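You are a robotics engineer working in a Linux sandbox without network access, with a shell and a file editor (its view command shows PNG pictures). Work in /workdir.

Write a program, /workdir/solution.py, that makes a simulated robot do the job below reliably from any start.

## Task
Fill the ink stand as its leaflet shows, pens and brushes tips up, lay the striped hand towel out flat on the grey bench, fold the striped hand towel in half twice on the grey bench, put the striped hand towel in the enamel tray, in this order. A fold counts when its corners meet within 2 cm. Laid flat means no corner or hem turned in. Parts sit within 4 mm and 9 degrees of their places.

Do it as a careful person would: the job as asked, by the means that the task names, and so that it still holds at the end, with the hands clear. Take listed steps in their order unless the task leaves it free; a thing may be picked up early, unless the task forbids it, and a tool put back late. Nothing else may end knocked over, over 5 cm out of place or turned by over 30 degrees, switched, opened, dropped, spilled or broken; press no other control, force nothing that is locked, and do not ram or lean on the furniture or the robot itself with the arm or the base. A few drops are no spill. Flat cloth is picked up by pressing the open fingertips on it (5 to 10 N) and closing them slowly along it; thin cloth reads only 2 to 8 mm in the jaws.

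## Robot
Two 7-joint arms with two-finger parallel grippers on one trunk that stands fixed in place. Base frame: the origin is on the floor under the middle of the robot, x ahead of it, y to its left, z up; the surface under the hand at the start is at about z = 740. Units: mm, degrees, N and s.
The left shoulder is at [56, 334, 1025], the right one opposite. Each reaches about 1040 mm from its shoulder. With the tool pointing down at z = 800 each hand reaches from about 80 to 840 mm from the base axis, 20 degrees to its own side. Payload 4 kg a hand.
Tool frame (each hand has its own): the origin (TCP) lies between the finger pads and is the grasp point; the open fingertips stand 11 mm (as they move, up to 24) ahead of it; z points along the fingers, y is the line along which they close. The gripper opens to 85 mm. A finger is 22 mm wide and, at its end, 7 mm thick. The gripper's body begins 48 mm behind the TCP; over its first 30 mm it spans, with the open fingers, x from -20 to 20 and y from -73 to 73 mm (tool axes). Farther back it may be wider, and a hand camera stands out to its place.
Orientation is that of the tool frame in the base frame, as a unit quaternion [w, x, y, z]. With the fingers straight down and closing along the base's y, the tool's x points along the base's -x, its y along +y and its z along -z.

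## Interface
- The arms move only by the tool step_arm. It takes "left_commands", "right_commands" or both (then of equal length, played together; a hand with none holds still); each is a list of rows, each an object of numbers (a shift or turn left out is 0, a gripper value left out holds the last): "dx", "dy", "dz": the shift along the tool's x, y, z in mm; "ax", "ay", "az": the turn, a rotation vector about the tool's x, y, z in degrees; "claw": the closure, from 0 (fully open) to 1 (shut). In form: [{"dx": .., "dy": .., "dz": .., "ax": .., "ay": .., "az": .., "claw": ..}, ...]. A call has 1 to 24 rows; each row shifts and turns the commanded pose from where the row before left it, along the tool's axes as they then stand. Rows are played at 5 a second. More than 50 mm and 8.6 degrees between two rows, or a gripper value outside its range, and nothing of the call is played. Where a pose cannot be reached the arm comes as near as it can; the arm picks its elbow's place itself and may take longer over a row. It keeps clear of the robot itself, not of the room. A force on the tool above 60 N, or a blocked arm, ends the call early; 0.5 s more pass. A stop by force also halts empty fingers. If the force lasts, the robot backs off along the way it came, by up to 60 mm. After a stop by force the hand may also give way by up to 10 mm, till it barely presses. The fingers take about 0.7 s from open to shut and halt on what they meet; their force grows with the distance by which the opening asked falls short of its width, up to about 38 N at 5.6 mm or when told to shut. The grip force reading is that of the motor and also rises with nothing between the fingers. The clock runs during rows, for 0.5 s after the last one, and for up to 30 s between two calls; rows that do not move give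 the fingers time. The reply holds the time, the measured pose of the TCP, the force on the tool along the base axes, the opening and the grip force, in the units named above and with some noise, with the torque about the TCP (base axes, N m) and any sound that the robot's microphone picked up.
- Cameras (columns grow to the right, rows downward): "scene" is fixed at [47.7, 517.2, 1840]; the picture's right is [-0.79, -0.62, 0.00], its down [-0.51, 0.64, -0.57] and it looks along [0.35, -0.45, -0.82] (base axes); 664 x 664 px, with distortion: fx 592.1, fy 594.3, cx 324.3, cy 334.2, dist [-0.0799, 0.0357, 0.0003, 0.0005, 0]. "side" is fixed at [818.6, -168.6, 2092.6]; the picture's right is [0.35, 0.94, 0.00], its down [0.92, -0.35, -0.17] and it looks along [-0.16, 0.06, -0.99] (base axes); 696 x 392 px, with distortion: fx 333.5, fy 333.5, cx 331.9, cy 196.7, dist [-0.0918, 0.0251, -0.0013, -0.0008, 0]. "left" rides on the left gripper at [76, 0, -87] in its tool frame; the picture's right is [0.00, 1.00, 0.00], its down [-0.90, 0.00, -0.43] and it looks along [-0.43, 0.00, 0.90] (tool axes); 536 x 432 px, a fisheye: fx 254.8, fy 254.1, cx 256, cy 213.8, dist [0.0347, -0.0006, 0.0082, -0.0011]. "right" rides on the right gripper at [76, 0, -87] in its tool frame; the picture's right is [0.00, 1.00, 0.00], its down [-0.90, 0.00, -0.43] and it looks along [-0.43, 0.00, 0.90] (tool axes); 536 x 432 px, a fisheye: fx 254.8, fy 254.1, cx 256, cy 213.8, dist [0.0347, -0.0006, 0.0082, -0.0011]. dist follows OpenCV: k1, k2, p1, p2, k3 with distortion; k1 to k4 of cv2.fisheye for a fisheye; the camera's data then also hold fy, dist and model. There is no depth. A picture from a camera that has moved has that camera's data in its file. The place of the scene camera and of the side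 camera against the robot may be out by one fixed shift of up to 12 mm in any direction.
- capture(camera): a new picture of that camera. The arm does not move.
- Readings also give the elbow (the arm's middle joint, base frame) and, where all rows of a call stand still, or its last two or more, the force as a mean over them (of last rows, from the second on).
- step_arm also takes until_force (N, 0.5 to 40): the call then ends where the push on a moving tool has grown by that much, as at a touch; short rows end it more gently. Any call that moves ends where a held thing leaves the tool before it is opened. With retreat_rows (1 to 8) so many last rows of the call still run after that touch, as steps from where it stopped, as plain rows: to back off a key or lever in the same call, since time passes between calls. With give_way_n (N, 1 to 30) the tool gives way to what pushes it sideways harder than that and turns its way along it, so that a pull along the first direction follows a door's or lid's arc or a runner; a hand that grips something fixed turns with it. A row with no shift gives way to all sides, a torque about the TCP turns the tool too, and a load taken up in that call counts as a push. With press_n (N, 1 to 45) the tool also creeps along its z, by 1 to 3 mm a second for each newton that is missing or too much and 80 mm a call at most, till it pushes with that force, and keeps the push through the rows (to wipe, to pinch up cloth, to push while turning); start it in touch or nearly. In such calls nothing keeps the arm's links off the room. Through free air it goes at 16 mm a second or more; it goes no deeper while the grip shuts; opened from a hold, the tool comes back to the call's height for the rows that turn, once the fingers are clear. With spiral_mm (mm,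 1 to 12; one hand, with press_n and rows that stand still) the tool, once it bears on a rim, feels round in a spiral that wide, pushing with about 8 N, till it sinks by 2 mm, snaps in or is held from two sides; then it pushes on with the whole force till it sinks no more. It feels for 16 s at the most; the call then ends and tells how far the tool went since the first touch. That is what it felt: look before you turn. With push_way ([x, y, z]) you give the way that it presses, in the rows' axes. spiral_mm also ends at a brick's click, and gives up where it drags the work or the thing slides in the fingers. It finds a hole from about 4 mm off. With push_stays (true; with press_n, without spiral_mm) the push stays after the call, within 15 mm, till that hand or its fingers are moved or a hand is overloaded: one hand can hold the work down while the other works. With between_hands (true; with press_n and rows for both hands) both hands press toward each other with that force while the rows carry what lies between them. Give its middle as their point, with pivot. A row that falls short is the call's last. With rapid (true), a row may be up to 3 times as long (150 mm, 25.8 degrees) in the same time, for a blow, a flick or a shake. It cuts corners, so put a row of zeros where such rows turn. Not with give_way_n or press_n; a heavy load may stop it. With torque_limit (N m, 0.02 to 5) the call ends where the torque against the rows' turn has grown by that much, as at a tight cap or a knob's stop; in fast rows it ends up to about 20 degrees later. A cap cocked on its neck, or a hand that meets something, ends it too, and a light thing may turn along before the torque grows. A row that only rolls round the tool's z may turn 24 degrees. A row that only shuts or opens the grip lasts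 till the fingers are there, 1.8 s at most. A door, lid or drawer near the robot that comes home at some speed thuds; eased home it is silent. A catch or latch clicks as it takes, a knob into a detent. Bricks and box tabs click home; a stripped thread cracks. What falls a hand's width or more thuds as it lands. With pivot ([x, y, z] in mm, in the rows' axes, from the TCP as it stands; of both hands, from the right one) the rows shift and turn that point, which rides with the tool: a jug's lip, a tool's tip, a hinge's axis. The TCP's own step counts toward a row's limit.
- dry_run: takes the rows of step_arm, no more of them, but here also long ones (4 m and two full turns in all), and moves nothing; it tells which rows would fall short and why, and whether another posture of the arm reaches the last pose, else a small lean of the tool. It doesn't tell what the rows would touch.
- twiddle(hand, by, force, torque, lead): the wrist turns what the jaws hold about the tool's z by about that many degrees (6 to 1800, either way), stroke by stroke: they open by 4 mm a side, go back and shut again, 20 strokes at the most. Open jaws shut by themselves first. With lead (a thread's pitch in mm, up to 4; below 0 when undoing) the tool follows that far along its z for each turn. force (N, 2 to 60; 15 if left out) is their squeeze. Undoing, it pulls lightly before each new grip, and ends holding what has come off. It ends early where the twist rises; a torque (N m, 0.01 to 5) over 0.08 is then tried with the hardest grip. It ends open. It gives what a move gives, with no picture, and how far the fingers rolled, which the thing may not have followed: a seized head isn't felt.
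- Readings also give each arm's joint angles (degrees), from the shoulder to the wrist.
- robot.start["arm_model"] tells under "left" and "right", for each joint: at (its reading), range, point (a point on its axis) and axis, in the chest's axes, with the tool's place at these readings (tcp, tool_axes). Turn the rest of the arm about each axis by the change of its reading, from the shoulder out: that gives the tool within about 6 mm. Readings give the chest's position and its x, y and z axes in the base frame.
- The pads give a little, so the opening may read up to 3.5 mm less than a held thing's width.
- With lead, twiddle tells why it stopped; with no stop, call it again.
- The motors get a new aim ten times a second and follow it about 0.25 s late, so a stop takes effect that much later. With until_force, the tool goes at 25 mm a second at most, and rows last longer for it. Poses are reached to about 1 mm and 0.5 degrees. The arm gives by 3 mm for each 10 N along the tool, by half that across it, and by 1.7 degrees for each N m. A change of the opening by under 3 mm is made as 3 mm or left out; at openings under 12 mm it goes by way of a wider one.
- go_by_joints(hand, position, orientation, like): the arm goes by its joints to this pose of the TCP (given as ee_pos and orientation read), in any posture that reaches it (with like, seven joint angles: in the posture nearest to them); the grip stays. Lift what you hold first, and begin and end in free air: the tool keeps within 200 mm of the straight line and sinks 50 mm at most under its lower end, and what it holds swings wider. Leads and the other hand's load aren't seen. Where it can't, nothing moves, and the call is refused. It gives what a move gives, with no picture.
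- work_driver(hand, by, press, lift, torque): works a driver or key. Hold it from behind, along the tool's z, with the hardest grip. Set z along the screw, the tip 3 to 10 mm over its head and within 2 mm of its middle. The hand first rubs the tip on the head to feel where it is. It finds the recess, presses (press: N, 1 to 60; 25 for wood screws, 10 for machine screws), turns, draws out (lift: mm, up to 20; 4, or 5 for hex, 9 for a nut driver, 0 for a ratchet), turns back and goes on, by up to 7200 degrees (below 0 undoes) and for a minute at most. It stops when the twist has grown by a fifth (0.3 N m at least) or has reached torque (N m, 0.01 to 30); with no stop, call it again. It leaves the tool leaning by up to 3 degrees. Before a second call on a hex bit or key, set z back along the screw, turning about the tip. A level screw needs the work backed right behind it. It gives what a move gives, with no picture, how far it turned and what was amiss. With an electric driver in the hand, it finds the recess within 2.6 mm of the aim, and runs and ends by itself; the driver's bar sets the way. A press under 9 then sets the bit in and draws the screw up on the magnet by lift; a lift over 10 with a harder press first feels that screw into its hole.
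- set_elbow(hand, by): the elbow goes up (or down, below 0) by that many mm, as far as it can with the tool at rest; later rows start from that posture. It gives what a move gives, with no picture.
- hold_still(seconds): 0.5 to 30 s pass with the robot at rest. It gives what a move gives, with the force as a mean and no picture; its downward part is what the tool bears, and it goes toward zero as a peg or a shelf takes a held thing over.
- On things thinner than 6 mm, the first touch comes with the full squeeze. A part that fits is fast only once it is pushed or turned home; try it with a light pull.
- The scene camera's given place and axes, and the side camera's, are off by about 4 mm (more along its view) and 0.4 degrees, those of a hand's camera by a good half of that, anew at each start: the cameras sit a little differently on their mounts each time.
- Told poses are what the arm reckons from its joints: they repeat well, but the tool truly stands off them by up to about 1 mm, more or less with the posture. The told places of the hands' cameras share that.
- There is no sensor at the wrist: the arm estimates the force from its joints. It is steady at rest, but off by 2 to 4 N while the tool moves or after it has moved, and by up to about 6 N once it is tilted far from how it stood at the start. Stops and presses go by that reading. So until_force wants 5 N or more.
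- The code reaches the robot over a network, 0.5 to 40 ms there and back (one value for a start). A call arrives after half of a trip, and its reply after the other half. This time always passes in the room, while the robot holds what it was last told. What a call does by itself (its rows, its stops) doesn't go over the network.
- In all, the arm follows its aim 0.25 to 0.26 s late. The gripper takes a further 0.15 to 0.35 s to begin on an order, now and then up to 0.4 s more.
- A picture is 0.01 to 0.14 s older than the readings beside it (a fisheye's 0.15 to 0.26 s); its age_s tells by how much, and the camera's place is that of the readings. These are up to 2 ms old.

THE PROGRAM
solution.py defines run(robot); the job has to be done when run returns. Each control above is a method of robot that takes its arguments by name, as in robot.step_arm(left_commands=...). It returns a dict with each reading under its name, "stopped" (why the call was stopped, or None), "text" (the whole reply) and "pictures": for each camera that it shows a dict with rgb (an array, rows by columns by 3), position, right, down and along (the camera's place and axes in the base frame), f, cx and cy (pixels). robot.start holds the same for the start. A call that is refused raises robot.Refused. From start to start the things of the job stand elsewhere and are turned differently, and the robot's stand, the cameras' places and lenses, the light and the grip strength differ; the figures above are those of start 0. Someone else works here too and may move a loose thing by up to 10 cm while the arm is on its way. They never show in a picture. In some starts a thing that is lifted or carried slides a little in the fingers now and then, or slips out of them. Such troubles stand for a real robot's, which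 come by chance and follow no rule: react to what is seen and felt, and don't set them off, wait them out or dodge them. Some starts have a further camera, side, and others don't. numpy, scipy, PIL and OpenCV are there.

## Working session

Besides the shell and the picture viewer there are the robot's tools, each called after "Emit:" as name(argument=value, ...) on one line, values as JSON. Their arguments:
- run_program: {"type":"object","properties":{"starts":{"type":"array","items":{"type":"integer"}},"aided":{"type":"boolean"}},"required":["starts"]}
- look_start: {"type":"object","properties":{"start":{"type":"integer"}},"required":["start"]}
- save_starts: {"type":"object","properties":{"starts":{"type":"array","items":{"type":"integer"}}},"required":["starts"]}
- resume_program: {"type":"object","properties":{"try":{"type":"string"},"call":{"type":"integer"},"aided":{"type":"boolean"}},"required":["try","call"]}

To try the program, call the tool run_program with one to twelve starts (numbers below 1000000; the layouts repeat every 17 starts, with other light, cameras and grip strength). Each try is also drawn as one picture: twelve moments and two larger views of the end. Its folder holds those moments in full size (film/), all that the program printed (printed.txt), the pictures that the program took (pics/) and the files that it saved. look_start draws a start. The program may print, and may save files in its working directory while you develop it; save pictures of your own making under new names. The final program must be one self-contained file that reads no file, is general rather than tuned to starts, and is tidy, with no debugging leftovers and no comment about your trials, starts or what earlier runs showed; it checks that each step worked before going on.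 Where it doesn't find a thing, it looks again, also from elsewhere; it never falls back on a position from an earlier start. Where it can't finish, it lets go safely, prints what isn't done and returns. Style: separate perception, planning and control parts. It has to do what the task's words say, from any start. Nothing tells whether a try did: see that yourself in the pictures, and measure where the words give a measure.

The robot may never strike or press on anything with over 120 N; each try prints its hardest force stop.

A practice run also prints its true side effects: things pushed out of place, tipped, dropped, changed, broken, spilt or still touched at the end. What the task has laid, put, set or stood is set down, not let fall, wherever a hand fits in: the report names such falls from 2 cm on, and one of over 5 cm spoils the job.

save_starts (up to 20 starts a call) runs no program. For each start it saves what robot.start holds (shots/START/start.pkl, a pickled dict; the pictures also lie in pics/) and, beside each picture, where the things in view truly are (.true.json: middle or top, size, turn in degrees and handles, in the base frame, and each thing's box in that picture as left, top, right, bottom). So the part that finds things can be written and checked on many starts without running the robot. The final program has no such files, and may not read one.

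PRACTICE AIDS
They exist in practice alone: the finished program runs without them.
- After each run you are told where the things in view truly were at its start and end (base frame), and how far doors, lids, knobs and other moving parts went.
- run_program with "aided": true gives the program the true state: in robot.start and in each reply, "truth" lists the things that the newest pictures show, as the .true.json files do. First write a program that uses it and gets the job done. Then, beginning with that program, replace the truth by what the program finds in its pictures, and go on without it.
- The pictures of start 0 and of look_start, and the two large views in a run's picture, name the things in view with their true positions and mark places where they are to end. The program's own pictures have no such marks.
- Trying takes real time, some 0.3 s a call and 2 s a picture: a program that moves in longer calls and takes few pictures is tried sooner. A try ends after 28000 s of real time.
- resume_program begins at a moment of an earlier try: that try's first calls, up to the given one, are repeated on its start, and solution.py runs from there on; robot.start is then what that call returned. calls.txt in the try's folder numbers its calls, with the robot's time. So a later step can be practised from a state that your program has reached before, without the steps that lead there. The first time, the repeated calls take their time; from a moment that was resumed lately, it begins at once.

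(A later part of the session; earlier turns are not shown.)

```bash
cd /workdir; cat src/e4_job.py src/e1_work.py src/d_hands.py src/z_log.py src/y6.py src/y4.py src/y9.py src/y10.py; cat k23.py; cat mk.sh tv.sh
```

```text
def put_towel_away(worker):
    """Lay the towel out, fold it and put it in the tray. After a fold that went wrong it is laid out anew."""
    work = TowelWork(worker)
    for _ in range(5):
        if Folder(work).run(Spreader(work).run()):
            return
        note("again")
        work.give_up_holds()
    raise Unfinished("the towel does not lie folded in the tray")


def run(robot):
    worker = Worker(robot)
    filler = StandFiller(worker)
    steps = [("fill the ink stand", filler.run),
             ("lay out the towel, fold it twice and put it in the tray", lambda: put_towel_away(worker)),
             ("see that the ink stand is still filled", filler.fill)]
    try:
        worker.survey()
        while steps:
            steps[0][1]()
            del steps[0]
    except (Unfinished, robot.Refused) as trouble:
        print(f"Stopped, {trouble}. Not done: " + "; ".join(name for name, _ in steps) + ".")
    worker.stand_back()
class Unfinished(Exception):
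    """A step of the job could not be done."""


class Worker:
    """Looking and moving about over the bench, for all steps of the job."""

    PARKED = {"left": Pose(np.array([380.0, 490.0, 1080.0]), tool_axes(-20.0)),
              "right": Pose(np.array([420.0, -390.0, 1080.0]), tool_axes(15.0))}

    def __init__(self, robot):
        self.hands = Hands(robot)
        self.mount_error = {hand: np.zeros(6) for hand in HANDS}
        self.bench_tone = {hand: None for hand in HANDS}
        self.scene = None

    def look(self, hand):
        """A picture is a little older than its readings, so the arm first comes to rest."""
        hands = self.hands
        hands.rest()
        view = View(hands.picture(hand), hands.pose(hand), hands.opening(hand), self.mount_error[hand], self.bench_tone[hand])
        if self.bench_tone[hand] is None:
            self.bench_tone[hand] = view.bench_tone
        return view

    def reach(self, hand, goal, relief, load=None, opening=None, then=()):
        """Go up as far as the things on the way ask for, across, and down; tell whether the hand arrived.

        Where that, or the poses to come in `then`, would strain the arm, it crosses by its joints into a better posture.
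        """
        hands, arm = self.hands, self.hands.arms[hand]
        points = hand_points(85.0) if load is None else np.vstack([hand_points(40.0), load])
        for higher in (0.0, 110.0, None):
            start = hands.aim[hand]
            level = crossing_level(hand, start, goal, relief, points)
            crossing = [pose.at_height(level) for pose in (start, goal) if pose.point[2] < level]
            strain = arm.strain(hands.joints(hand), path_through(hand, [start, *crossing, goal, *then]), relief.wall)
            if strain <= 0.0:
                return hands.move(hand, *crossing, goal, opening=opening) is None
            swing = None if higher is None else swing_route(arm, hands.joints(hand), start, [goal, *then], level + higher, relief, points)
            note("strain", hand, strain, swing and swing.strain, swing and swing.joints)
            if swing is None or swing.strain > strain - 2.0:
                break
            if swing.leaving.point[2] > start.point[2] + 1.0:
                hands.move(hand, swing.leaving)
            if hands.swing(hand, swing.arrival, swing.joints):
                return hands.move(hand, goal, opening=opening) is None
        if strain > 18.0 or crossing and hands.move(hand, *crossing, opening=opening):
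            return False
        return hands.move(hand, goal, opening=opening) is None

    def make_way_for(self, hand, relief):
        other = "left" if hand == "right" else "right"
        if np.linalg.norm(self.hands.aim[other].point - self.PARKED[other].point) > 20.0:
            self.reach(other, self.PARKED[other], relief)

    def travel(self, hand, goal, relief, load=None, opening=None, then=()):
        """Move one hand with the other out of its way."""
        self.make_way_for(hand, relief)
        return self.reach(hand, goal, relief, load, opening, then)

    def look_down(self, hand, point, height, relief, **options):
        pose = viewpoint(hand, relief, point, height, **options)
        if pose is None:
            return None
        load = options.get("load")
        return self.look(hand) if self.travel(hand, pose, relief, load, opening=85.0 if load is None else None) else None

    def survey(self, aside=0.0):
        """Look over the whole bench from three places; `aside` shifts them for another try."""
        relief = Relief(self.scene)
        left, right, middle = (camera_above(hand, (x + 0.4 * aside, y + aside), 440.0, 0.0, 15.0)
                               for hand, x, y in (("left", 480.0, 280.0), ("right", 480.0, -350.0), ("right", 490.0, -70.0)))
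        self.reach("right", right, relief, opening=85.0)
        self.reach("left", left, relief, opening=85.0)
        views = [self.look("left"), self.look("right")]
        self.travel("right", middle, relief)
        views.append(self.look("right"))
        self.scene = read_scene(views, self.scene)

    def pinch(self, tools, opening, inward, layered):
        """Press the open fingertips on the cloth and close them slowly, with a level shift `inward` for each hand; tell whether all hold it.

        On cloth that lies `layered` the jaws make the last of their way in one go.
        """
        hands, press = self.hands, 9.0
        hands.follow({hand: [tool] for hand, tool in tools.items()}, until_force=10.0)
        hands.stay(tools, 7 if layered else 5, press_n=press)
        last = 14.0 if layered else 0.0
        openings = [*np.linspace(opening, last, int((opening - last) / 6.1) + 2)[1:], *[0.0] * layered]
        starts = dict(hands.aim)
        for _ in range(4):
            paths = {hand: [starts[hand].shifted(at(inward[hand], 0.0) * (1.0 - width / opening)).at_height(hands.aim[hand].point[2]) for width in openings]
                     for hand in tools}
            if hands.play(paths, openings, press_n=press) is None:
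                break
            openings = [width for width in openings[:-1] if width < min(map(hands.opening, tools)) - 3.0] + [0.0]
        if not layered and max(hands.opening(hand) for hand in tools) > 4.5:
            hands.stay(tools, 4, opening=0.0, press_n=3.0)
        hands.follow({hand: [hands.aim[hand].shifted(UP * max(12.0, tool.point[2] - hands.aim[hand].point[2]))] for hand, tool in tools.items()})
        hands.forget_press(tools)
        return all(map(self.has_cloth, tools))

    def has_cloth(self, hand):
        return 0.5 < self.hands.opening(hand) < 20.0

    def unpinch(self, names, opening):
        """The reverse of a pinch, from just above the ground: the fingertips spread the ridge out again."""
        hands = self.hands
        hands.follow({hand: [hands.aim[hand].shifted(-UP * 14.0)] for hand in names}, until_force=7.0)
        hands.stay(names, 3, press_n=7.0)
        openings = np.linspace(16.0, opening, int(opening / 8.0))
        hands.play({hand: [hands.aim[hand]] * len(openings) for hand in names}, openings, press_n=7.0)
        hands.follow({hand: [hands.aim[hand].shifted(UP * 50.0)] for hand in names})
        hands.forget_press(names)

    def stand_back(self):
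        """Leave both hands open and clear of everything; what one still holds is first lowered till it rests."""
        hands = self.hands
        for hand in HANDS:
            if 0.5 < hands.opening(hand) < 45.0 and hands.grip_force(hand) > 2.5:
                hands.move(hand, hands.aim[hand].at_height(BENCH_Z + 20.0), until_force=6.0)
                hands.stay([hand], 3, opening=hands.opening(hand) + 15.0)
        for hand in HANDS:
            self.reach(hand, self.PARKED[hand], Relief(self.scene))
# --------------------------------------------------------------------------------------
# Control: the arms
# --------------------------------------------------------------------------------------

class Hands:
    """Plays paths of tool poses on the arms and keeps track of the commanded poses."""

    ROWS_PER_CALL = 24

    def __init__(self, robot):
        self.robot = robot
        self.reading = robot.start
        self.arms = {hand: Arm(robot.start, hand) for hand in HANDS}
        self.aim = {hand: self.pose(hand) for hand in HANDS}

    def pose(self, hand):
        w, x, y, z = self.reading[hand + "_orientation"]
        return Pose(np.array(self.reading[hand + "_ee_pos"], float), Rotation.from_quat([x, y, z, w]).as_matrix())

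    def joints(self, hand):
        return np.array(self.reading[hand + "_joint angles"], float)

    def opening(self, hand):
        return float(self.reading[hand + "_gripper_width"])

    def grip_force(self, hand):
        return float(self.reading[hand + "_grasp_force"])

    def picture(self, camera):
        return self.robot.capture(camera=camera)["pictures"][camera]

    def rest(self, seconds=0.5):
        self.reading = {**self.reading, **self.robot.hold_still(seconds=seconds)}

    def forget_press(self, hands):
        """After a press the commanded pose is not known; in free air it is the measured one."""
        for hand in hands:
            self.aim[hand] = Pose(self.pose(hand).point, self.aim[hand].axes)

    def swing(self, hand, goal, joints):
        """Go by the joints into a posture, in as many parts as keep each near a straight line; tell whether it got there."""
        arm, first = self.arms[hand], self.joints(hand)
        bulge = np.linalg.norm(arm.links((first + joints) / 2)[0].point - (self.aim[hand].point + goal.point) / 2)
        parts = 1 + int(np.sqrt(bulge / 95.0))
        for part in range(1, parts + 1):
            like = first + (joints - first) * part / parts
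            pose = goal if part == parts else arm.links(like)[0]
            x, y, z, w = Rotation.from_matrix(pose.axes).as_quat().tolist()
            try:
                reply = self.robot.go_by_joints(hand=hand, position=pose.point.tolist(), orientation=[w, x, y, z], like=like.tolist())
            except self.robot.Refused:
                return False
            self.reading = {**self.reading, **reply}
            self.aim[hand] = self.pose(hand)
            if reply["stopped"]:
                return False
        return True

    def play(self, paths, openings=None, **options):
        """Play one pose per row for each hand in `paths`; return why it stopped, or None."""
        length = len(next(iter(paths.values())))
        for first in range(0, length, self.ROWS_PER_CALL):
            commands = {}
            for hand, path in paths.items():
                rows = []
                for index in range(first, min(length, first + self.ROWS_PER_CALL)):
                    last, pose = self.aim[hand], path[index]
                    swing = Rotation.from_matrix(last.axes.T @ pose.axes).as_rotvec(degrees=True)
                    row = dict(zip(("dx", "dy", "dz", "ax", "ay", "az"), map(float, [*last.local(pose.point), *swing])))
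                    if openings is not None:
                        row["claw"] = float(np.clip(1.0 - openings[index] / 85.0, 0.0, 1.0))
                    rows.append(row)
                    self.aim[hand] = pose
                commands[hand + "_commands"] = rows
            self.reading = self.robot.step_arm(**commands, **options)
            stopped = self.reading["stopped"] or ("out of reach" if "out of reach" in self.reading["text"] else None)
            for hand in paths:
                if stopped:
                    self.aim[hand] = self.pose(hand)
                elif "press_n" in options:
                    self.aim[hand] = Pose(self.pose(hand).point, self.aim[hand].axes)
            if stopped:
                return stopped
        return None

    def follow(self, routes, step=45.0, opening=None, **options):
        """Go through waypoints in straight lines; the hands pass theirs at the same time."""
        paths = {hand: [] for hand in routes}
        last = dict(self.aim)
        for waypoints in zip(*routes.values()):
            goals = dict(zip(routes, waypoints))
            rows = max(rows_needed(hand, last[hand], goals[hand], step) for hand in routes)
            for hand in routes:
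                paths[hand] += line_of(hand, last[hand], goals[hand], rows)
            last.update(goals)
        length = len(next(iter(paths.values())))
        return self.play(paths, None if opening is None else [opening] * length, **options)

    def move(self, hand, *waypoints, **options):
        return self.follow({hand: waypoints}, **options)

    def stay(self, hands, rows, opening=None, **options):
        paths = {hand: [self.aim[hand]] * rows for hand in hands}
        return self.play(paths, None if opening is None else [opening] * rows, **options)


import sys as _sys, os as _os, re as _re, pickle as _pickle, time as _time
np.set_printoptions(precision=1, suppress=True, linewidth=220)
_logf = open('log.txt', 'w', buffering=1)
_print = print
def log(*a): _print(*a, file=_logf)
try: RUN, START = [int(a) for a in _re.findall(r'\d+', _os.path.basename(_os.getcwd()))[:2]]
except Exception: RUN = START = 0
LIMIT = 700
class Spy:
    def __init__(s, robot):
        if 'arm_model' not in robot.start: robot.start.update({k: v for k, v in _pickle.load(open('/workdir/shots/%d/start.pkl' % (START % 17), 'rb')).items() if k in ('arm_model',)})
        s.r = robot; s.start = robot.start; s.Refused = robot.Refused; s.n = 0; s.T = {}; s.last = robot.start; s.note(robot.start); s.t0 = _time.time()
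    def note(s, o):
        for t in o.get('truth') or []: s.T[t['name']] = t
    def step_arm(s, **k):
        if s.last['t'] - s.start['t'] > LIMIT: raise TimeoutError('limit')
        o = s.r.step_arm(**k); s.n += 1; s.note(o); s.last = o
        opt = {a: (np.round(np.asarray(b, float), 2).tolist()) for a, b in k.items() if not a.endswith('_commands')}
        for h in HANDS:
            if h + '_commands' in k:
                ex = [l[:110] for l in o['text'].split('\n') if ('out of reach' in l or 'first touch' in l or 'sound' in l or 'short' in l or 'clear of' in l)]
                el = o[h + '_elbow']; s.wall = s.T['grey bench']['top'][1] - 590 if 'grey bench' in s.T else -9999
                if 'passed its' in (o['stopped'] or '') or 'block' in (o['stopped'] or ''): ex.append('STOP %s %s %s' % (np.array(o[h + '_joint angles']), el, o['stopped']))
                if el[2] < 1000 or el[1] < s.wall + 130: ex.append('ELBOW %s' % el)
                log('  #%d t%.0f %s' % (s.n, o['t'], h[0].upper()), len(k[h + '_commands']), np.array(o[h + '_ee_pos']), 'w%.1f g%.0f' % (o[h + '_gripper_width'], o[h + '_grasp_force']), 'F', np.array(o[h + '_wrist_force']), opt or '', (o['stopped'] or '')[8:90], *ex)
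        return o
    def capture(s, camera):
        o = s.r.capture(camera=camera); s.n += 1; s.note(o)
        rec = {k: v for k, v in s.last.items() if k.endswith(('_pos', '_orientation', '_width', 'angles'))}
        rec['truth'] = o.get('truth'); rec['tag'] = _sys._getframe(3).f_code.co_name + '<' + _sys._getframe(4).f_code.co_name; W = getattr(s, 'worker', None)
        if W and camera in HANDS: rec['mount'] = W.mount_error[camera]; rec['bench'] = W.bench_tone[camera]
        _pickle.dump(rec, open('cap%03d.pkl' % s.n, 'wb'))
        log('  #%d cap' % s.n, camera, rec['tag'], 'wall %.0f' % (_time.time() - s.t0))
        return o
    def __getattr__(s, n):
        f = getattr(s.r, n)
        def g(**k):
            try: o = f(**k)
            except s.Refused as e: log('* REFUSED', n, str(e)[:300]); raise
            s.n += 1; s.note(o); s.last = {**s.last, **o}
            if n != 'hold_still': log('  #%d t%.0f' % (s.n, o.get('t', 0)), n, k.get('hand'), np.array(k.get('like', [])), np.array(o.get('%s_joint angles' % k.get('hand'), [])), o.get('stopped'))
            return o
        return g

def note(what, *a):
    T = SPY.T; out = []; part = None
    if sys_caller() in ('TowelWork', 'Spreader', 'Folder'): return towel_note(what, *a)
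    for x in a:
        if isinstance(x, Part): part = x; out.append(x.colour)
        elif isinstance(x, Pose):
            t = T.get(part.name if part else 'ink stand')
            c = x.place(UP * part.shape.height / 2) if part else x.point - UP * 13
            out.append('%s yaw %.1f tilt %.0f' % (c, x.yaw, tilt_of(x)))
            if t: out.append('ERR %s %.1f' % (c - t['centre'], wrap(x.yaw - t['yaw'], 90)))
        elif isinstance(x, np.ndarray): out.append(np.array2string(x, precision=2))
        elif isinstance(x, float): out.append('%.2f' % x)
        else: out.append(x)
    if what == 'examine': out.append('c%.2f' % getattr(fit_part, 'miss', 0))
    if part and what in ('touch', 'spiral', 'seated', 'not seated', 'sight') and part.name in T and 'ink stand' in T:
        t, st = T[part.name], T['ink stand']; F = level_frame(st['centre'], SEAT_Z + part.shape.height / 2, st['yaw'] + 90)
        out.append('TRUE off %s yaw %d tilt %d stand %s %s' % (F.local(t['centre']) - at(part.seat, 0), t['yaw'] - st['yaw'], t['tilt'], st['centre'][:2], st['yaw']))
    log('*', what, *out)

def sys_caller(): return type(_sys._getframe(2).f_locals.get('self')).__name__
def towel_note(what, *a):
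    t = SPY.T.get('striped hand towel', {}); c = np.array(t.get('own_corners', np.zeros((4, 3))), float); out = []
    for x in a:
        if isinstance(x, Cloth):
            out.append('area %.2f' % (x.area / TOWEL_LENGTH / TOWEL_WIDTH)); cl = x
        elif isinstance(x, list) and x and isinstance(x[0], Corner):
            for k in x[:5]:
                d = np.linalg.norm(c[:, :2] - k.point, axis=1); i = d.argmin()
                if k.score > 0.4: out.append('%s%.2f h%.0f f%.0f %s' % ('S' if k.striped else 'C', k.score, k.height, k.free, 'c%d:%.0f' % (i, d[i]) if d[i] < 25 else 'FALSE'))
        elif isinstance(x, Pose): out.append('%s %.1f' % (x.point[:2], x.yaw))
        elif isinstance(x, float): out.append('%.1f' % x)
        elif what == 'open' and isinstance(x, list): out.append(' '.join(''.join('+' if q > 0 else '-' for q in k) for k in x))
        else: out.append(x)
    if what in ('inspect', 'fold seen', 'trail'):
        im = draw_cloth(cl, a[2] if what == 'inspect' else [], c); cv2.imwrite('i%03d.jpg' % SPY.n, im[..., ::-1])
    if what.startswith('fold'): out.append('meet %s' % np.array([np.linalg.norm(c[i] - c[j]) for i, j in ((0, 3), (1, 2), (0, 1), (2, 3), (0, 2), (1, 3))]).astype(int))
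    if what in ('open', 'slid') or what == 'fold plan': out.append('diag %d' % (np.linalg.norm(c[0] - c[2]) - np.linalg.norm(c[1] - c[3])))
    if what.startswith('fold s') or what == 'fold dragged': out.append('y %s' % c[:, 1].astype(int))
    if what in ('released', 'slid') or what.startswith('fold'): out.append('x %s' % (c[:, 0] - SPY.worker.scene.front).astype(int))
    if what == 'took':
        out.append('lay %s %s' % ((c[0] - c[1]).astype(int), (c[3] - c[2]).astype(int)))
        for h in a[0]:
            d = np.linalg.norm(c - tip_of(SPY.worker.hands.pose(h)), axis=1); out.append('%s->c%d:%.0f' % (h[0], d.argmin(), d.min()))
    log('*', '#%d t%.0f' % (SPY.n, SPY.last['t']), what, *out, '| open', t.get('lies_open'), 'top %.0f' % (t.get('top_z', 0) - 740), 'z', (c[:, 2] - 740).astype(int))
def draw_cloth(C, corners, truth):
    t = C.plan.tones; g = t[..., 0] - (t[..., 1] + t[..., 2]) / 3
    im = np.ascontiguousarray(np.uint8(np.clip(np.exp(np.stack([g + t[..., 1], g, g + t[..., 2]], -1)) * 125, 0, 255))); P = C.plan; q = lambda p: tuple(int(round(a)) for a in P.cells(p))
    for p in C.outline()[::3]: im[q(p)[1], q(p)[0]] = (255, 255, 0)
    corners = [c for c in corners if c.score > 0.4]
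    for c in corners:
        col = (255, 0, 0) if c.striped else (0, 200, 0)
        cv2.line(im, q(c.point), q(c.point + c.long * 40), col, 1); cv2.line(im, q(c.point), q(c.point + c.short * 20), col, 1)
    for i, p in enumerate(truth): cv2.circle(im, q(C.view.on_level(C.view.project(np.array(p)), P.z)), 5, [(255, 0, 0), (0, 160, 0), (255, 0, 255), (0, 0, 0)][i], 2)
    im = np.ascontiguousarray(im[::-1, ::-1]); H, W = im.shape[:2]
    for c in corners: u, v = q(c.point); cv2.putText(im, '%d h%d' % (c.score * 100, c.height), (W - u + 5, H - v - 5), 0, 0.55, (255, 255, 0), 1)
    im = np.ascontiguousarray(im[40:-40, 60:-60]); cv2.putText(im, '%d #%d' % (START, SPY.n), (5, 20), 0, 0.7, (255, 255, 255), 2)
    return im
LIMIT=1000
def run(robot):
    global SPY
    SPY=robot=Spy(robot); W=robot.worker=Worker(robot); filler=StandFiller(W); W.survey()
    for name,step in (('STAND',filler.run),('TOWEL',lambda:put_towel_away(W)),('CHECK',filler.fill),('PARK',W.stand_back)):
        try: step(); log('*',name,'DONE t%.0f'%SPY.last['t'])
        except Unfinished as e: log('*',name,'UNFINISHED',e)
        except TimeoutError: log('* LIMIT'); break
        except Exception:
            import traceback; log('* CRASH', traceback.format_exc())
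LIMIT=430
def run(robot):
    global SPY
    SPY=robot=Spy(robot); W=robot.worker=Worker(robot)
    try:
        work=TowelWork(W); W.scene.seated=set(PARTS); work.settle(); log('* place',work.place.point,work.place.yaw,W.scene.front)
        for _ in range(3):
            flat=Spreader(work).run(); log('* FLAT')
            if Folder(work).run(flat): log('* DONE'); break
            log('* REDO'); work.give_up_holds()
    except Unfinished as e: log('* UNFINISHED',e)
    except TimeoutError: log('* LIMIT')
    except Exception:
        import traceback; log('* CRASH', traceback.format_exc())

def corners(): return np.array(SPY.T['striped hand towel']['own_corners'], float)
def run(robot):
    global SPY
    SPY=robot=Spy(robot); W=robot.worker=Worker(robot); H=W.hands
    v={**dict(tilt=0.,press=9.,op=78.,step=6.1,dy=0.,split=0,first=0),**V}; log('* V',v)
    H.rest(); H.picture('left'); c0=corners()
    def say(w):
        r=H.reading; c=corners()
        log('*',w,*['%s F %.1f w %.1f z %.1f'%(h[0],r[h+'_wrist_force'][2],H.opening(h),H.pose(h).point[2]) for h in HANDS],'dy',((c-c0)[:,1]*-np.sign(c0[:,1]-c0[:,1].mean())).astype(int),'dx',(c-c0)[:,0].astype(int))
    tools={}
    for h in HANDS:
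        f=facing_and_lean(h,H.pose(h).axes); lean=np.round(f[1:]/7.)*7.+[0,v['tilt']*-SIDE[h]]
        tip=tip_of(H.pose(h)); tools[h]=tip_pose((tip[0],tip[1]+v['dy'],BENCH_Z+5.),f[0],lean)
    def gather(op,names,split):
        H.follow({h:[tools[h].shifted(UP*8)] for h in names},opening=op)
        H.follow({h:[tools[h]] for h in names},until_force=10.); H.stay(names,7,press_n=v['press']); say('pressed'); s0=dict(H.aim)
        ops=[*np.linspace(op,14.,int((op-14.)/v['step'])+2)[1:],0.]
        for part in np.array_split(ops,split or 1):
            s=H.play({h:[s0[h].at_height(H.aim[h].point[2]) for w in part] for h in names},list(part),press_n=v['press']); say('closed %s'%(s or '')[:20])
    if v['first']:
        gather(v['op'],['right'],0); H.move('right',H.aim['right'].shifted(UP*v['first'])); H.rest(); H.picture('left'); say('tent'); gather(v['op'],['left'],v['split'])
    else: gather(v['op'],HANDS,v['split'])
    H.follow({h:[H.aim[h].shifted(UP*12)] for h in HANDS}); say('up'); H.rest(); H.picture('left')

LIMIT=300
def run(robot):
    global SPY
    SPY=robot=Spy(robot); W=robot.worker=Worker(robot); H=W.hands
    try:
        H.follow({h:[H.aim[h].shifted(UP*80)] for h in HANDS}); mid=(H.aim['left'].point+H.aim['right'].point)/2
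        work=TowelWork(W); W.scene.seated=set(PARTS); work.settle(); F=Folder(work)
        half=F.outline(mid)
        crease, span = middle_crease(half.frame, (1.0 + TENT_INSET / 2, -1.5), 0.3), half.depth - 2 * HEM_OFFSET - TENT_INSET
        packet = F.fold(crease, crease_holds(crease, span, True, work.solid), span, TOWEL_WIDTH / 2, 46.0)
        log('* DONE')
    except Exception:
        import traceback; log('* CRASH', traceback.format_exc())
import glob,re,sys,pickle,os,numpy as np
np.set_printoptions(precision=0,suppress=True,linewidth=200)
for f in sorted(glob.glob((sys.argv[1] if len(sys.argv)>1 else 'runs/0[4-9]*_*')+'/log.txt')):
    d=os.path.dirname(f); prev=None
    for l in open(f,errors='ignore'):
        if 'fold seen' in l:
            n=int(re.search(r'#(\d+)',l).group(1))
            p=d+'/cap%03d.pkl'%n
            if not os.path.exists(p): continue
            t=[t for t in pickle.load(open(p,'rb'))['truth'] or [] if t['name'].startswith('striped')]
            if not t: continue
            c=np.array(t[0]['own_corners'],float)
            sp=max(np.linalg.norm(c[i]-c[j]) for i in range(4) for j in range(4))
            if sp<60:
                r=c-[*c.mean(0)[:2],740]
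                print(d[5:],'#%d'%n,'tray' if 'in tray' in l else 'fold','%.0f'%sp,' '.join(str(q) for q in r), '| pre', prev)
            else: prev=' '.join(str(q) for q in np.array([c[0]-c[1],c[3]-c[2]]))+' y %s'%c[:,1]
#!/bin/bash
cd /workdir; o="src/a_head.py $(ls src/[bc][0-9]*.py) src/d_hands.py $(ls src/e[0-9]*.py)"; for f in "$@"; do o="$o src/$f.py"; done; cat $o > solution.py; python3 -m py_compile solution.py
#!/bin/bash
cd /workdir; ./mk.sh z_log ${2:-y9}; echo "V=dict($1)" >> solution.py
```

```bash
cd /workdir; python3 k23.py 'runs/0[5-7]*' | cut -c1-230; grep '^\*' runs/075_start151/log.txt | cut -c1-250; ls runs/075_start151
```

```text
055_start59 #20 fold 16 [8. 4. 1.] [-6. -2.  1.] [-7. -0.  3.] [ 4. -2.  9.] | pre None
056_start59 #21 fold 21 [-0. -3.  1.] [-4. -2.  3.] [-8. -0.  4.] [12.  6.  8.] | pre None
058_start29 #100 fold 9 [-0.  2.  8.] [-2. -2.  5.] [-1.  1.  3.] [ 4. -1.  1.] | pre [-1. -2.  4.] [1. 2. 1.] y [-272. -270.  -15.  -13.]
058_start29 #117 tray 14 [-2.  0. 10.] [-5. -2.  7.] [-2.  2.  6.] [ 9. -2.  5.] | pre [-1. -2.  4.] [1. 2. 1.] y [-272. -270.  -15.  -13.]
058_start62 #173 fold 19 [-3. -4.  2.] [ 1. -2.  1.] [9. 8. 7.] [-6. -2.  2.] | pre [ 0. -4. -3.] [-2. -3. -2.] y [  21.   25. -232. -235.]
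058_start62 #190 tray 20 [-6. -5.  5.] [ 2. -2.  5.] [10.  7. 12.] [-6.  0.  6.] | pre [ 0. -4. -3.] [-2. -3. -2.] y [  21.   25. -232. -235.]
058_start63 #181 fold 9 [2. 0. 1.] [-1.  1.  2.] [-1.  2.  7.] [ 0. -3.  9.] | pre [1. 1. 2.] [5. 2. 2.] y [ -17.  -18. -274. -272.]
058_start63 #198 tray 12 [ 6.  2. 19.] [-0. -0. 16.] [-2.  2. 19.] [-4. -4. 19.] | pre [1. 1. 2.] [5. 2. 2.] y [ -17.  -18. -274. -272.]
062_start12 #121 fold 23 [0. 2. 7.] [-14.  -6.   1.] [7. 3. 3.] [7. 0. 1.] | pre [1. 2. 2.] [2. 2. 1.] y [-279. -281.  -24.  -22.]
062_start151 #103 fold 42 [10.  7.  1.] [8. 5. 3.] [-26. -15.   1.] [8. 4. 5.] | pre [0. 6. 0.] [1. 8. 2.] y [  97.   91. -166. -158.]
062_start29 #121 fold 26 [ 4. 10. 10.] [-17.   4.   1.] [ 7. -6.  2.] [ 6. -8.  1.] | pre [0. 1. 4.] [2. 0. 1.] y [-268. -269.  -12.  -12.]
062_start45 #180 fold 42 [-24. -15.   6.] [5. 2. 8.] [11.  7.  1.] [8. 6. 2.] | pre [-5. -4. -5.] [-2. -2.  0.] y [-236. -232.   23.   21.]
062_start63 #118 fold 11 [ 0.  3. 10.] [-3.  0.  6.] [0. 0. 4.] [ 2. -3.  1.] | pre [0. 0. 5.] [ 2. -2.  2.] y [-271. -271.  -14.  -16.]
062_start63 #135 tray 10 [ 1.  4. 12.] [-3. -1. 10.] [-1.  0.  8.] [ 3. -3.  5.] | pre [0. 0. 5.] [ 2. -2.  2.] y [-271. -271.  -14.  -16.]
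062_start79 #116 fold 23 [7. 4. 1.] [7. 2. 3.] [-15.  -4.   1.] [ 2. -0.  5.] | pre [-1.  1.  6.] [2. 3. 2.] y [  29.   28. -229. -226.]
062_start79 #133 tray 53 [13. 22.  5.] [ 8. 10.  7.] [-18. -22.   5.] [ -3. -10.   6.] | pre [-1.  1.  6.] [2. 3. 2.] y [  29.   28. -229. -226.]
062_start80 #104 fold 13 [0. 3. 8.] [-3. -3.  7.] [-5. -1.  6.] [7. 1. 1.] | pre [-2. -2.  2.] [3. 1. 2.] y [-271. -269.  -13.  -12.]
062_start80 #121 tray 25 [-4. -1. 11.] [-8. -7.  6.] [-1.  4.  6.] [14.  4.  5.] | pre [-2. -2.  2.] [3. 1. 2.] y [-271. -269.  -13.  -12.]
062_start83 #137 fold 22 [6. 6. 1.] [-6. -8.  1.] [-8. -6.  9.] [8. 7. 4.] | pre [-2.  4.  1.] [0. 2. 0.] y [  91.   87. -167. -165.]
062_start83 #154 tray 34 [18.  6.  5.] [-9. -4.  5.] [-14.  -4.  10.] [4. 2. 9.] | pre [-2.  4.  1.] [0. 2. 0.] y [  91.   87. -167. -165.]
062_start97 #121 fold 12 [-2.  2. 10.] [-2.  2.  4.] [ 1. -1.  2.] [ 4. -3.  1.] | pre [1. 1. 9.] [ 1. -1.  2.] y [-273. -274.  -17.  -18.]
062_start97 #151 tray 12 [ 2.  5. 13.] [-2. -1.  7.] [-0. -1.  6.] [ 0. -4.  5.] | pre [1. 1. 9.] [ 1. -1.  2.] y [-273. -274.  -17.  -18.]
069_start151 #28 fold 22 [6. 3. 1.] [6. 2. 3.] [-14.  -6.   1.] [0. 1. 6.] | pre [0. 6. 0.] [1. 8. 2.] y [  97.   91. -166. -158.]
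069_start151 #43 tray 37 [12.  9. 18.] [ 8.  4. 16.] [-19.  -8.   6.] [-2. -5. 10.] | pre [0. 6. 0.] [1. 8. 2.] y [  97.   91. -166. -158.]
073_start12 #136 fold 22 [10. 10.  8.] [-4.  1.  5.] [-4. -5.  4.] [-2. -7.  1.] | pre [-2.  3.  3.] [2. 3. 1.] y [-281. -284.  -26.  -23.]
073_start151 #116 fold 6 [ 2. -1.  1.] [-0. -1.  3.] [-2.  1.  4.] [0. 0. 6.] | pre [0. 1. 1.] [2. 2. 2.] y [  95.   94. -164. -162.]
073_start151 #131 tray 8 [3. 2. 5.] [-1. -1.  6.] [-4. -0.  7.] [ 1. -0.  9.] | pre [0. 1. 1.] [2. 2. 2.] y [  95.   94. -164. -162.]
073_start63 #128 fold 21 [10.  9.  8.] [-6.  0.  7.] [-4. -2.  4.] [-2. -7.  1.] | pre [1. 3. 3.] [4. 1. 2.] y [-274. -277.  -20.  -19.]
073_start79 #166 fold 30 [8. 6. 3.] [8. 2. 1.] [2. 2. 3.] [-18. -10.   1.] | pre [ 1. -4. -1.] [-3. -2. -2.] y [  28.   32. -226. -228.]
073_start80 #122 fold 45 [10. 18.  4.] [-28.  -4.   1.] [ 6. -8.  2.] [11. -6.  1.] | pre [0. 2. 3.] [0. 0. 2.] y [-264. -266.   -8.   -8.]
075_start151 #34 fold 24 [-1. -0.  1.] [-6. -2.  2.] [-9.  2.  4.] [15.  2.  6.] | pre [0. 6. 0.] [1. 8. 2.] y [  97.   91. -166. -158.]
* #14 t214 fold seen area 0.51 [412.8 -33.4] -1.1 263.6 179.8 97.2 meet [255 257   6   8 263 249] y [  97   91 -166 -158] x [26 26 19 20] | open 0.52 top 7 z [1 1 1 3]
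* #14 t214 fold plan [7.0, 7.0] 40.0 [418.7 -35. ] 0.0 23.2 meet [255 257   6   8 263 249] diag 14 x [26 26 19 20] | open 0.52 top 7 z [1 1 1 3]
* #19 t232 took {'right': (4.8, None)} lay [1 6 1] [0 9 2] r->c3:189 | open 0.45 top 38 z [2 1 1 3]
* #25 t248 took {'left': (3.9, None)} lay [0 6 0] [ 0 12  1] l->c3:78 | open 0.35 top 70 z [1 1 1 2]
* #28 t258 fold laid 40.0 meet [18  6  4 25  8 22] x [33 29 26 51] | open 0.23 top 43 z [1 2 4 6]
* #34 t269 fold seen area 0.26 [391.5 -22.5] 0.0 182.0 138.0 93.8 meet [16  5  5 24  8 21] y [62 60 64 64] x [30 25 22 46] | open 0.27 top 15 z [1 2 4 6]
* DONE
calls.txt
cap005.pkl
cap007.pkl
cap011.pkl
cap014.pkl
cap034.pkl
film
film.png
i014.jpg
i034.jpg
log.txt
pics
printed.txt
solution.py
```

```bash
cd /workdir; for r in 063 064 065 066 067 068 070 071 072 074; do for d in runs/${r}_*; do echo == $d; grep '^\*' $d/log.txt | cut -c1-170 | head -14; done; done 2>/dev/null | head -120
```

```text
== runs/063_start151
* V {'tilt': 0.0, 'press': 9.0, 'op': 78.0, 'step': 6.1, 'level': 0, 'dy': 0.0, 'split': 0}
* y [  97.   91. -166. -158.]
* above l lean [0.23, 0.23] F 2.7 Tx -0.13 w 78.9 r lean [7.0, 0.27] F -0.6 Tx -0.33 w 78.0 dy [0 0 0 0]
* down l lean [0.23, 0.23] F 1.3 Tx -0.14 w 78.9 r lean [7.0, 0.27] F 0.5 Tx -0.20 w 78.0 dy [0 0 0 0]
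* pressed l lean [-0.23, 0.12] F 11.2 Tx 0.15 w 71.3 r lean [6.77, 0.15] F 8.5 Tx -0.11 w 79.6 dy [5 5 4 4]
* closed  l lean [-0.34, 0.23] F 8.4 Tx 0.09 w 5.3 r lean [6.65, -0.07] F 9.0 Tx -0.43 w 5.3 dy [34 26 14 34]
* up l lean [-0.23, 0.23] F -0.7 Tx 0.00 w 4.8 r lean [7.23, 0.26] F -1.0 Tx -0.30 w 3.7 dy [34 27 11 32]
* hi l lean [-0.34, 0.23] F 0.1 Tx 0.08 w 4.8 r lean [7.0, 0.15] F -0.8 Tx -0.26 w 3.7 dy [69 63 47 68]
== runs/064_start151
* V {'tilt': 1.0, 'press': 9.0, 'op': 78.0, 'step': 6.1, 'level': 0, 'dy': 0.0, 'split': 0}
* y [  97.   91. -166. -158.]
* above l lean [0.23, 0.23] F 2.7 Tx -0.12 w 78.9 r lean [7.0, 0.27] F -0.6 Tx -0.32 w 78.0 dy [0 0 0 0]
* down l lean [-0.01, -0.8] F 1.0 Tx -0.03 w 78.9 r lean [6.78, 1.19] F 0.5 Tx -0.32 w 78.0 dy [0 0 0 0]
* pressed l lean [-0.01, -0.57] F 4.9 Tx -0.19 w 79.6 r lean [6.54, 0.51] F 8.3 Tx 0.07 w 80.0 dy [0 0 0 1]
* closed  l lean [-0.12, -0.69] F 8.4 Tx -0.05 w 5.3 r lean [6.89, 0.71] F 8.8 Tx -0.18 w 3.7 dy [36 31 29 32]
* up l lean [0.11, -0.92] F -0.5 Tx 0.09 w 5.3 r lean [7.12, 0.94] F -0.9 Tx -0.27 w 3.7 dy [34 29 27 32]
* hi l lean [0.11, -0.92] F 0.4 Tx 0.14 w 5.3 r lean [7.24, 1.06] F -1.2 Tx -0.31 w 3.7 dy [64 61 57 62]
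== runs/065_start151
* V {'tilt': -1.0, 'press': 9.0, 'op': 78.0, 'step': 6.1, 'level': 0, 'dy': 0.0, 'split': 0}
* y [  97.   91. -166. -158.]
* above l lean [0.23, 0.23] F 2.7 Tx -0.12 w 78.9 r lean [7.0, 0.27] F -0.6 Tx -0.32 w 78.0 dy [0 0 0 0]
* down l lean [-0.1, 1.15] F 1.2 Tx -0.14 w 78.9 r lean [7.1, -1.11] F 0.6 Tx -0.13 w 78.0 dy [0 0 0 0]
* pressed l lean [-0.22, 0.57] F 7.9 Tx 0.10 w 79.1 r lean [6.76, -0.53] F 8.5 Tx -0.52 w 79.6 dy [0 0 0 1]
* closed  l lean [-0.1, 1.26] F 8.8 Tx -0.03 w 4.8 r lean [6.52, -1.12] F 8.8 Tx -0.31 w 3.9 dy [36 34 16 32]
* up l lean [0.13, 1.14] F 0.3 Tx -0.02 w 4.8 r lean [7.09, -1.13] F -0.7 Tx -0.29 w 3.7 dy [33 30 15 32]
* hi l lean [0.24, 1.14] F -0.2 Tx -0.05 w 4.8 r lean [6.98, -1.13] F -0.8 Tx -0.38 w 3.7 dy [65 64 51 69]
== runs/066_start151
* V {'tilt': 0.0, 'press': 14.0, 'op': 70.0, 'step': 6.1, 'level': 0, 'dy': 0.0, 'split': 0}
* y [  97.   91. -166. -158.]
* above l lean [0.23, 0.23] F 2.7 Tx -0.12 w 78.9 r lean [7.0, 0.27] F -0.6 Tx -0.32 w 78.0 dy [0 0 0 0]
* down l lean [0.23, 0.23] F 1.4 Tx 0.21 w 70.8 r lean [7.0, 0.27] F 0.0 Tx -0.33 w 69.9 dy [0 0 0 0]
* pressed l lean [-0.11, 0.12] F 13.6 Tx 0.11 w 72.0 r lean [6.77, 0.04] F 14.4 Tx -0.35 w 71.5 dy [1 0 0 0]
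* closed  l lean [-0.23, 0.23] F 15.9 Tx 0.25 w 3.9 r lean [6.65, -0.07] F 14.1 Tx -0.31 w 5.3 dy [32 26 12 34]
* up l lean [0.0, 0.11] F 0.5 Tx 0.07 w 3.7 r lean [7.11, 0.15] F -0.8 Tx -0.17 w 4.8 dy [32 26 11 33]
* hi l lean [0.12, 0.11] F -0.2 Tx -0.04 w 3.7 r lean [7.11, 0.15] F -1.1 Tx -0.21 w 4.8 dy [64 59 37 60]
== runs/067_start151
* V {'tilt': 0.0, 'press': 9.0, 'op': 70.0, 'step': 6.1, 'level': 0, 'dy': 0.0, 'split': 0, 'side': -1, 'pre': 0}
* y [  97.   91. -166. -158.]
* above l lean [0.23, 0.23] F 2.7 Tx -0.12 w 78.9 r lean [7.0, 0.27] F -0.6 Tx -0.32 w 78.0 dy [0 0 0 0]
* pressed l lean [-0.11, 0.46] F 8.8 Tx 0.35 w 72.0 r lean [6.77, 0.15] F 8.8 Tx -0.20 w 71.5 dy [3 3 0 1]
* closed  l lean [-0.34, 0.12] F 10.1 Tx -0.17 w 4.8 r lean [6.88, -0.31] F 9.0 Tx -0.42 w 3.2 dy [68 63  3  4]
* up l lean [-0.0, 0.0] F -0.4 Tx 0.04 w 4.4 r lean [7.11, 0.04] F -1.5 Tx -0.27 w 3.2 dy [68 63 -1  5]
== runs/068_start151
* V {'tilt': 2.3, 'press': 9.0, 'op': 78.0, 'step': 6.1, 'level': 0, 'dy': 0.0, 'split': 6, 'side': 0, 'pre': 0}
* y [  97.   91. -166. -158.]
* above l lean [0.23, 0.23] F 2.7 Tx -0.12 w 78.9 r lean [7.0, 0.27] F -0.6 Tx -0.32 w 78.0 dy [0 0 0 0]
* pressed l lean [-0.13, -1.37] F 7.0 Tx -0.52 w 79.1 r lean [6.67, 1.53] F 7.6 Tx 0.14 w 80.0 dy [1 0 0 1]
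* closed  l lean [-0.36, -1.83] F 9.8 Tx 0.25 w 68.3 r lean [6.57, 2.44] F 8.3 Tx -0.24 w 68.1 dy [ 7  6 12 13]
* closed  l lean [-0.14, -2.29] F 10.6 Tx 0.08 w 56.8 r lean [6.34, 2.33] F 8.7 Tx -0.45 w 57.3 dy [13 12 19 19]
* closed stopped in row 2 (right hand): the held thing left the tool; the commanded pose is now the measured one l lean [-0.14, -2.06] F 5.5 Tx 0.13 w 42.3 r lean [6.45, 
* closed  l lean [-0.14, -2.06] F 9.1 Tx -0.06 w 31.3 r lean [6.9, 1.87] F 8.9 Tx 0.14 w 28.8 dy [23 21 26 26]
* closed  l lean [-0.25, -1.95] F 8.6 Tx 0.17 w 19.6 r lean [6.67, 1.66] F 9.2 Tx -0.06 w 19.6 dy [25 21 30 31]
* closed  l lean [-0.37, -2.52] F 10.5 Tx 0.35 w 4.4 r lean [6.79, 1.99] F 9.0 Tx -0.16 w 3.2 dy [31 26 38 39]
* up l lean [-0.14, -2.63] F -0.1 Tx 0.18 w 3.9 r lean [7.14, 2.32] F -1.4 Tx -0.27 w 2.8 dy [32 27 33 38]
== runs/070_start151
* V {'kind': 'crease', 'high': 0.0, 'op': 56.0, 'inset': 32.0, 'tilt': 4.5, 'mid': 0.0, 'slope': 0.25}
* start tip [ 427 -344  965] w85.1 c0 [330  55 741] rel [[0, -1, 2], [-20, -9, 0], [-6, -2, 5]] sp 21
* pinched tip [408 -92 750] w5.3 c0 [329  54 741] rel [[-1, -1, 2], [-22, -8, 0], [-10, -6, 5]] sp 23
* moved tip [410 -89 795] w4.8 c0 [329  39 741] rel [[0, -1, 2], [-21, -13, 0], [-9, -8, 4]] sp 24
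* moved tip [ 440 -211  805] w4.8 c0 [375 -79 741] rel [[0, -1, 2], [-22, -11, 0], [-10, -8, 4]] sp 24
* moved tip [ 458 -275  805] w4.8 c0 [ 407 -133  741] rel [[-1, -1, 2], [-24, -8, 0], [-12, -6, 4]] sp 25
* moved tip [ 482 -369  796] w4.8 c0 [ 419 -222  741] rel [[-2, -1, 8], [-26, -8, 24], [-15, -8, 26]] sp 36
* moved tip [ 494 -414  773] w4.8 c0 [ 436 -258  761] rel [[-4, -4, -1], [-31, -12, -12], [-20, -12, -8]] sp 35
* moved tip [ 495 -415  758] w4.8 c0 [ 436 -258  761] rel [[-4, -4, -1], [-32, -13, -12], [-21, -12, -8]] sp 36
* let go tip [ 508 -415  816] w39.6 c0 [ 436 -258  760] rel [[-4, -4, -1], [-31, -12, -12], [-20, -12, -8]] sp 35
== runs/071_start151
* V {'kind': 'end', 'high': 0.0, 'op': 56.0, 'inset': 32.0, 'tilt': 4.5, 'mid': 0.0, 'slope': 0.25, 'end': 50.0}
* start tip [ 427 -344  964] w85.1 c0 [330  55 741] rel [[0, -1, 2], [-20, -9, 0], [-6, -2, 5]] sp 21
* pinched tip [388 -72 750] w6.0 c0 [336  64 741] rel [[-1, -1, 2], [-21, -9, 0], [-6, -3, 5]] sp 22
* moved tip [394 -89 790] w6.0 c0 [338  31 741] rel [[-1, -1, 2], [-20, -10, 0], [-6, -3, 5]] sp 22
* moved tip [ 424 -186  802] w6.0 c0 [361 -79 741] rel [[0, -1, 2], [-19, -11, 0], [-5, -3, 5]] sp 21
* moved tip [ 443 -250  803] w6.0 c0 [ 379 -145  741] rel [[0, -1, 2], [-19, -11, 0], [-5, -3, 5]] sp 21
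* moved tip [ 467 -331  792] w6.0 c0 [ 412 -202  741] rel [[-1, -4, 1], [-23, -17, 1], [-9, -11, 3]] sp 28
* moved tip [ 486 -396  774] w6.0 c0 [ 428 -258  749] rel [[0, -6, 0], [-23, -20, -4], [-10, -14, 1]] sp 30
* moved tip [ 486 -396  757] w6.0 c0 [ 428 -258  749] rel [[0, -6, 0], [-23, -19, -4], [-10, -13, 0]] sp 30
* let go tip [ 487 -406  817] w29.9 c0 [ 428 -258  748] rel [[0, -6, 1], [-23, -19, -3], [-10, -13, 1]] sp 29
== runs/072_start151
* V {'kind': 'end', 'high': 48.0, 'op': 56.0, 'inset': 32.0, 'tilt': 4.5, 'mid': -12.0, 'slope': 0.25, 'end': 52.0}
* start tip [ 427 -344  964] w85.1 c0 [330  55 741] rel [[0, -1, 2], [-20, -9, 0], [-6, -2, 5]] sp 21
* pinched tip [376 -73 750] w6.9 c0 [331  65 741] rel [[0, -1, 2], [-20, -9, 0], [-5, -5, 5]] sp 21
* moved tip [383 -89 837] w6.4 c0 [333 -12 741] rel [[-1, -1, 2], [-20, -14, 0], [-7, -8, 5]] sp 24
* moved tip [ 415 -186  850] w6.4 c0 [ 365 -128  741] rel [[-1, -1, 2], [-19, -16, 0], [-6, -8, 4]] sp 24
* moved tip [ 437 -252  849] w6.4 c0 [ 386 -192  741] rel [[0, -2, 2], [-19, -17, 0], [-6, -9, 4]] sp 25
* moved tip [ 465 -333  839] w6.4 c0 [ 421 -228  741] rel [[0, 0, 6], [-24, -8, 16], [-8, -4, 17]] sp 29
* moved tip [ 487 -398  773] w6.4 c0 [ 431 -263  745] rel [[0, -4, 2], [-22, -20, 0], [-8, -15, 4]] sp 29
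* moved tip [ 486 -398  757] w6.4 c0 [ 431 -263  745] rel [[0, -4, 2], [-22, -20, 0], [-8, -15, 4]] sp 29
* let go tip [ 486 -408  816] w30.4 c0 [ 431 -263  745] rel [[0, -4, 2], [-22, -20, 0], [-8, -15, 4]] sp 29
== runs/074_start151
* V {'tilt': 0.0, 'press': 9.0, 'op': 78.0, 'step': 6.1, 'dy': 0.0, 'split': 4, 'first': 45.0}
* pressed l F 2.4 w 78.9 z 844.6 r F 9.3 w 80.0 z 755.0 dy [0 0 0 0] dx [0 0 0 0]
* closed  l F 2.5 w 78.9 z 844.7 r F 10.2 w 4.8 z 766.4 dy [0 0 3 4] dx [23 21 26 25]
* tent l F 2.3 w 78.9 z 844.6 r F -0.7 w 4.8 z 804.6 dy [ 7  6 10 11] dx [30 28 35 33]
* pressed l F 4.2 w 79.1 z 755.9 r F -0.7 w 4.8 z 804.7 dy [ 7  6 10 10] dx [30 29 35 34]
* closed  l F 11.8 w 60.0 z 761.0 r F -0.7 w 4.8 z 804.8 dy [16 16 18 19] dx [27 25 32 31]
* closed  l F 9.8 w 42.1 z 764.4 r F -0.8 w 4.8 z 804.8 dy [24 25 28 28] dx [23 21 27 26]
* closed  l F 10.3 w 25.3 z 766.0 r F -0.8 w 4.8 z 804.8 dy [32 33 38 38] dx [18 17 22 21]
* closed  l F 9.3 w 11.3 z 766.5 r F -0.7 w 4.8 z 804.7 dy [38 38 40 43] dx [13 13 20 18]
* up l F 0.9 w 10.8 z 774.5 r F -1.0 w 4.8 z 816.8 dy [33 32 40 44] dx [20 20 21 18]
```

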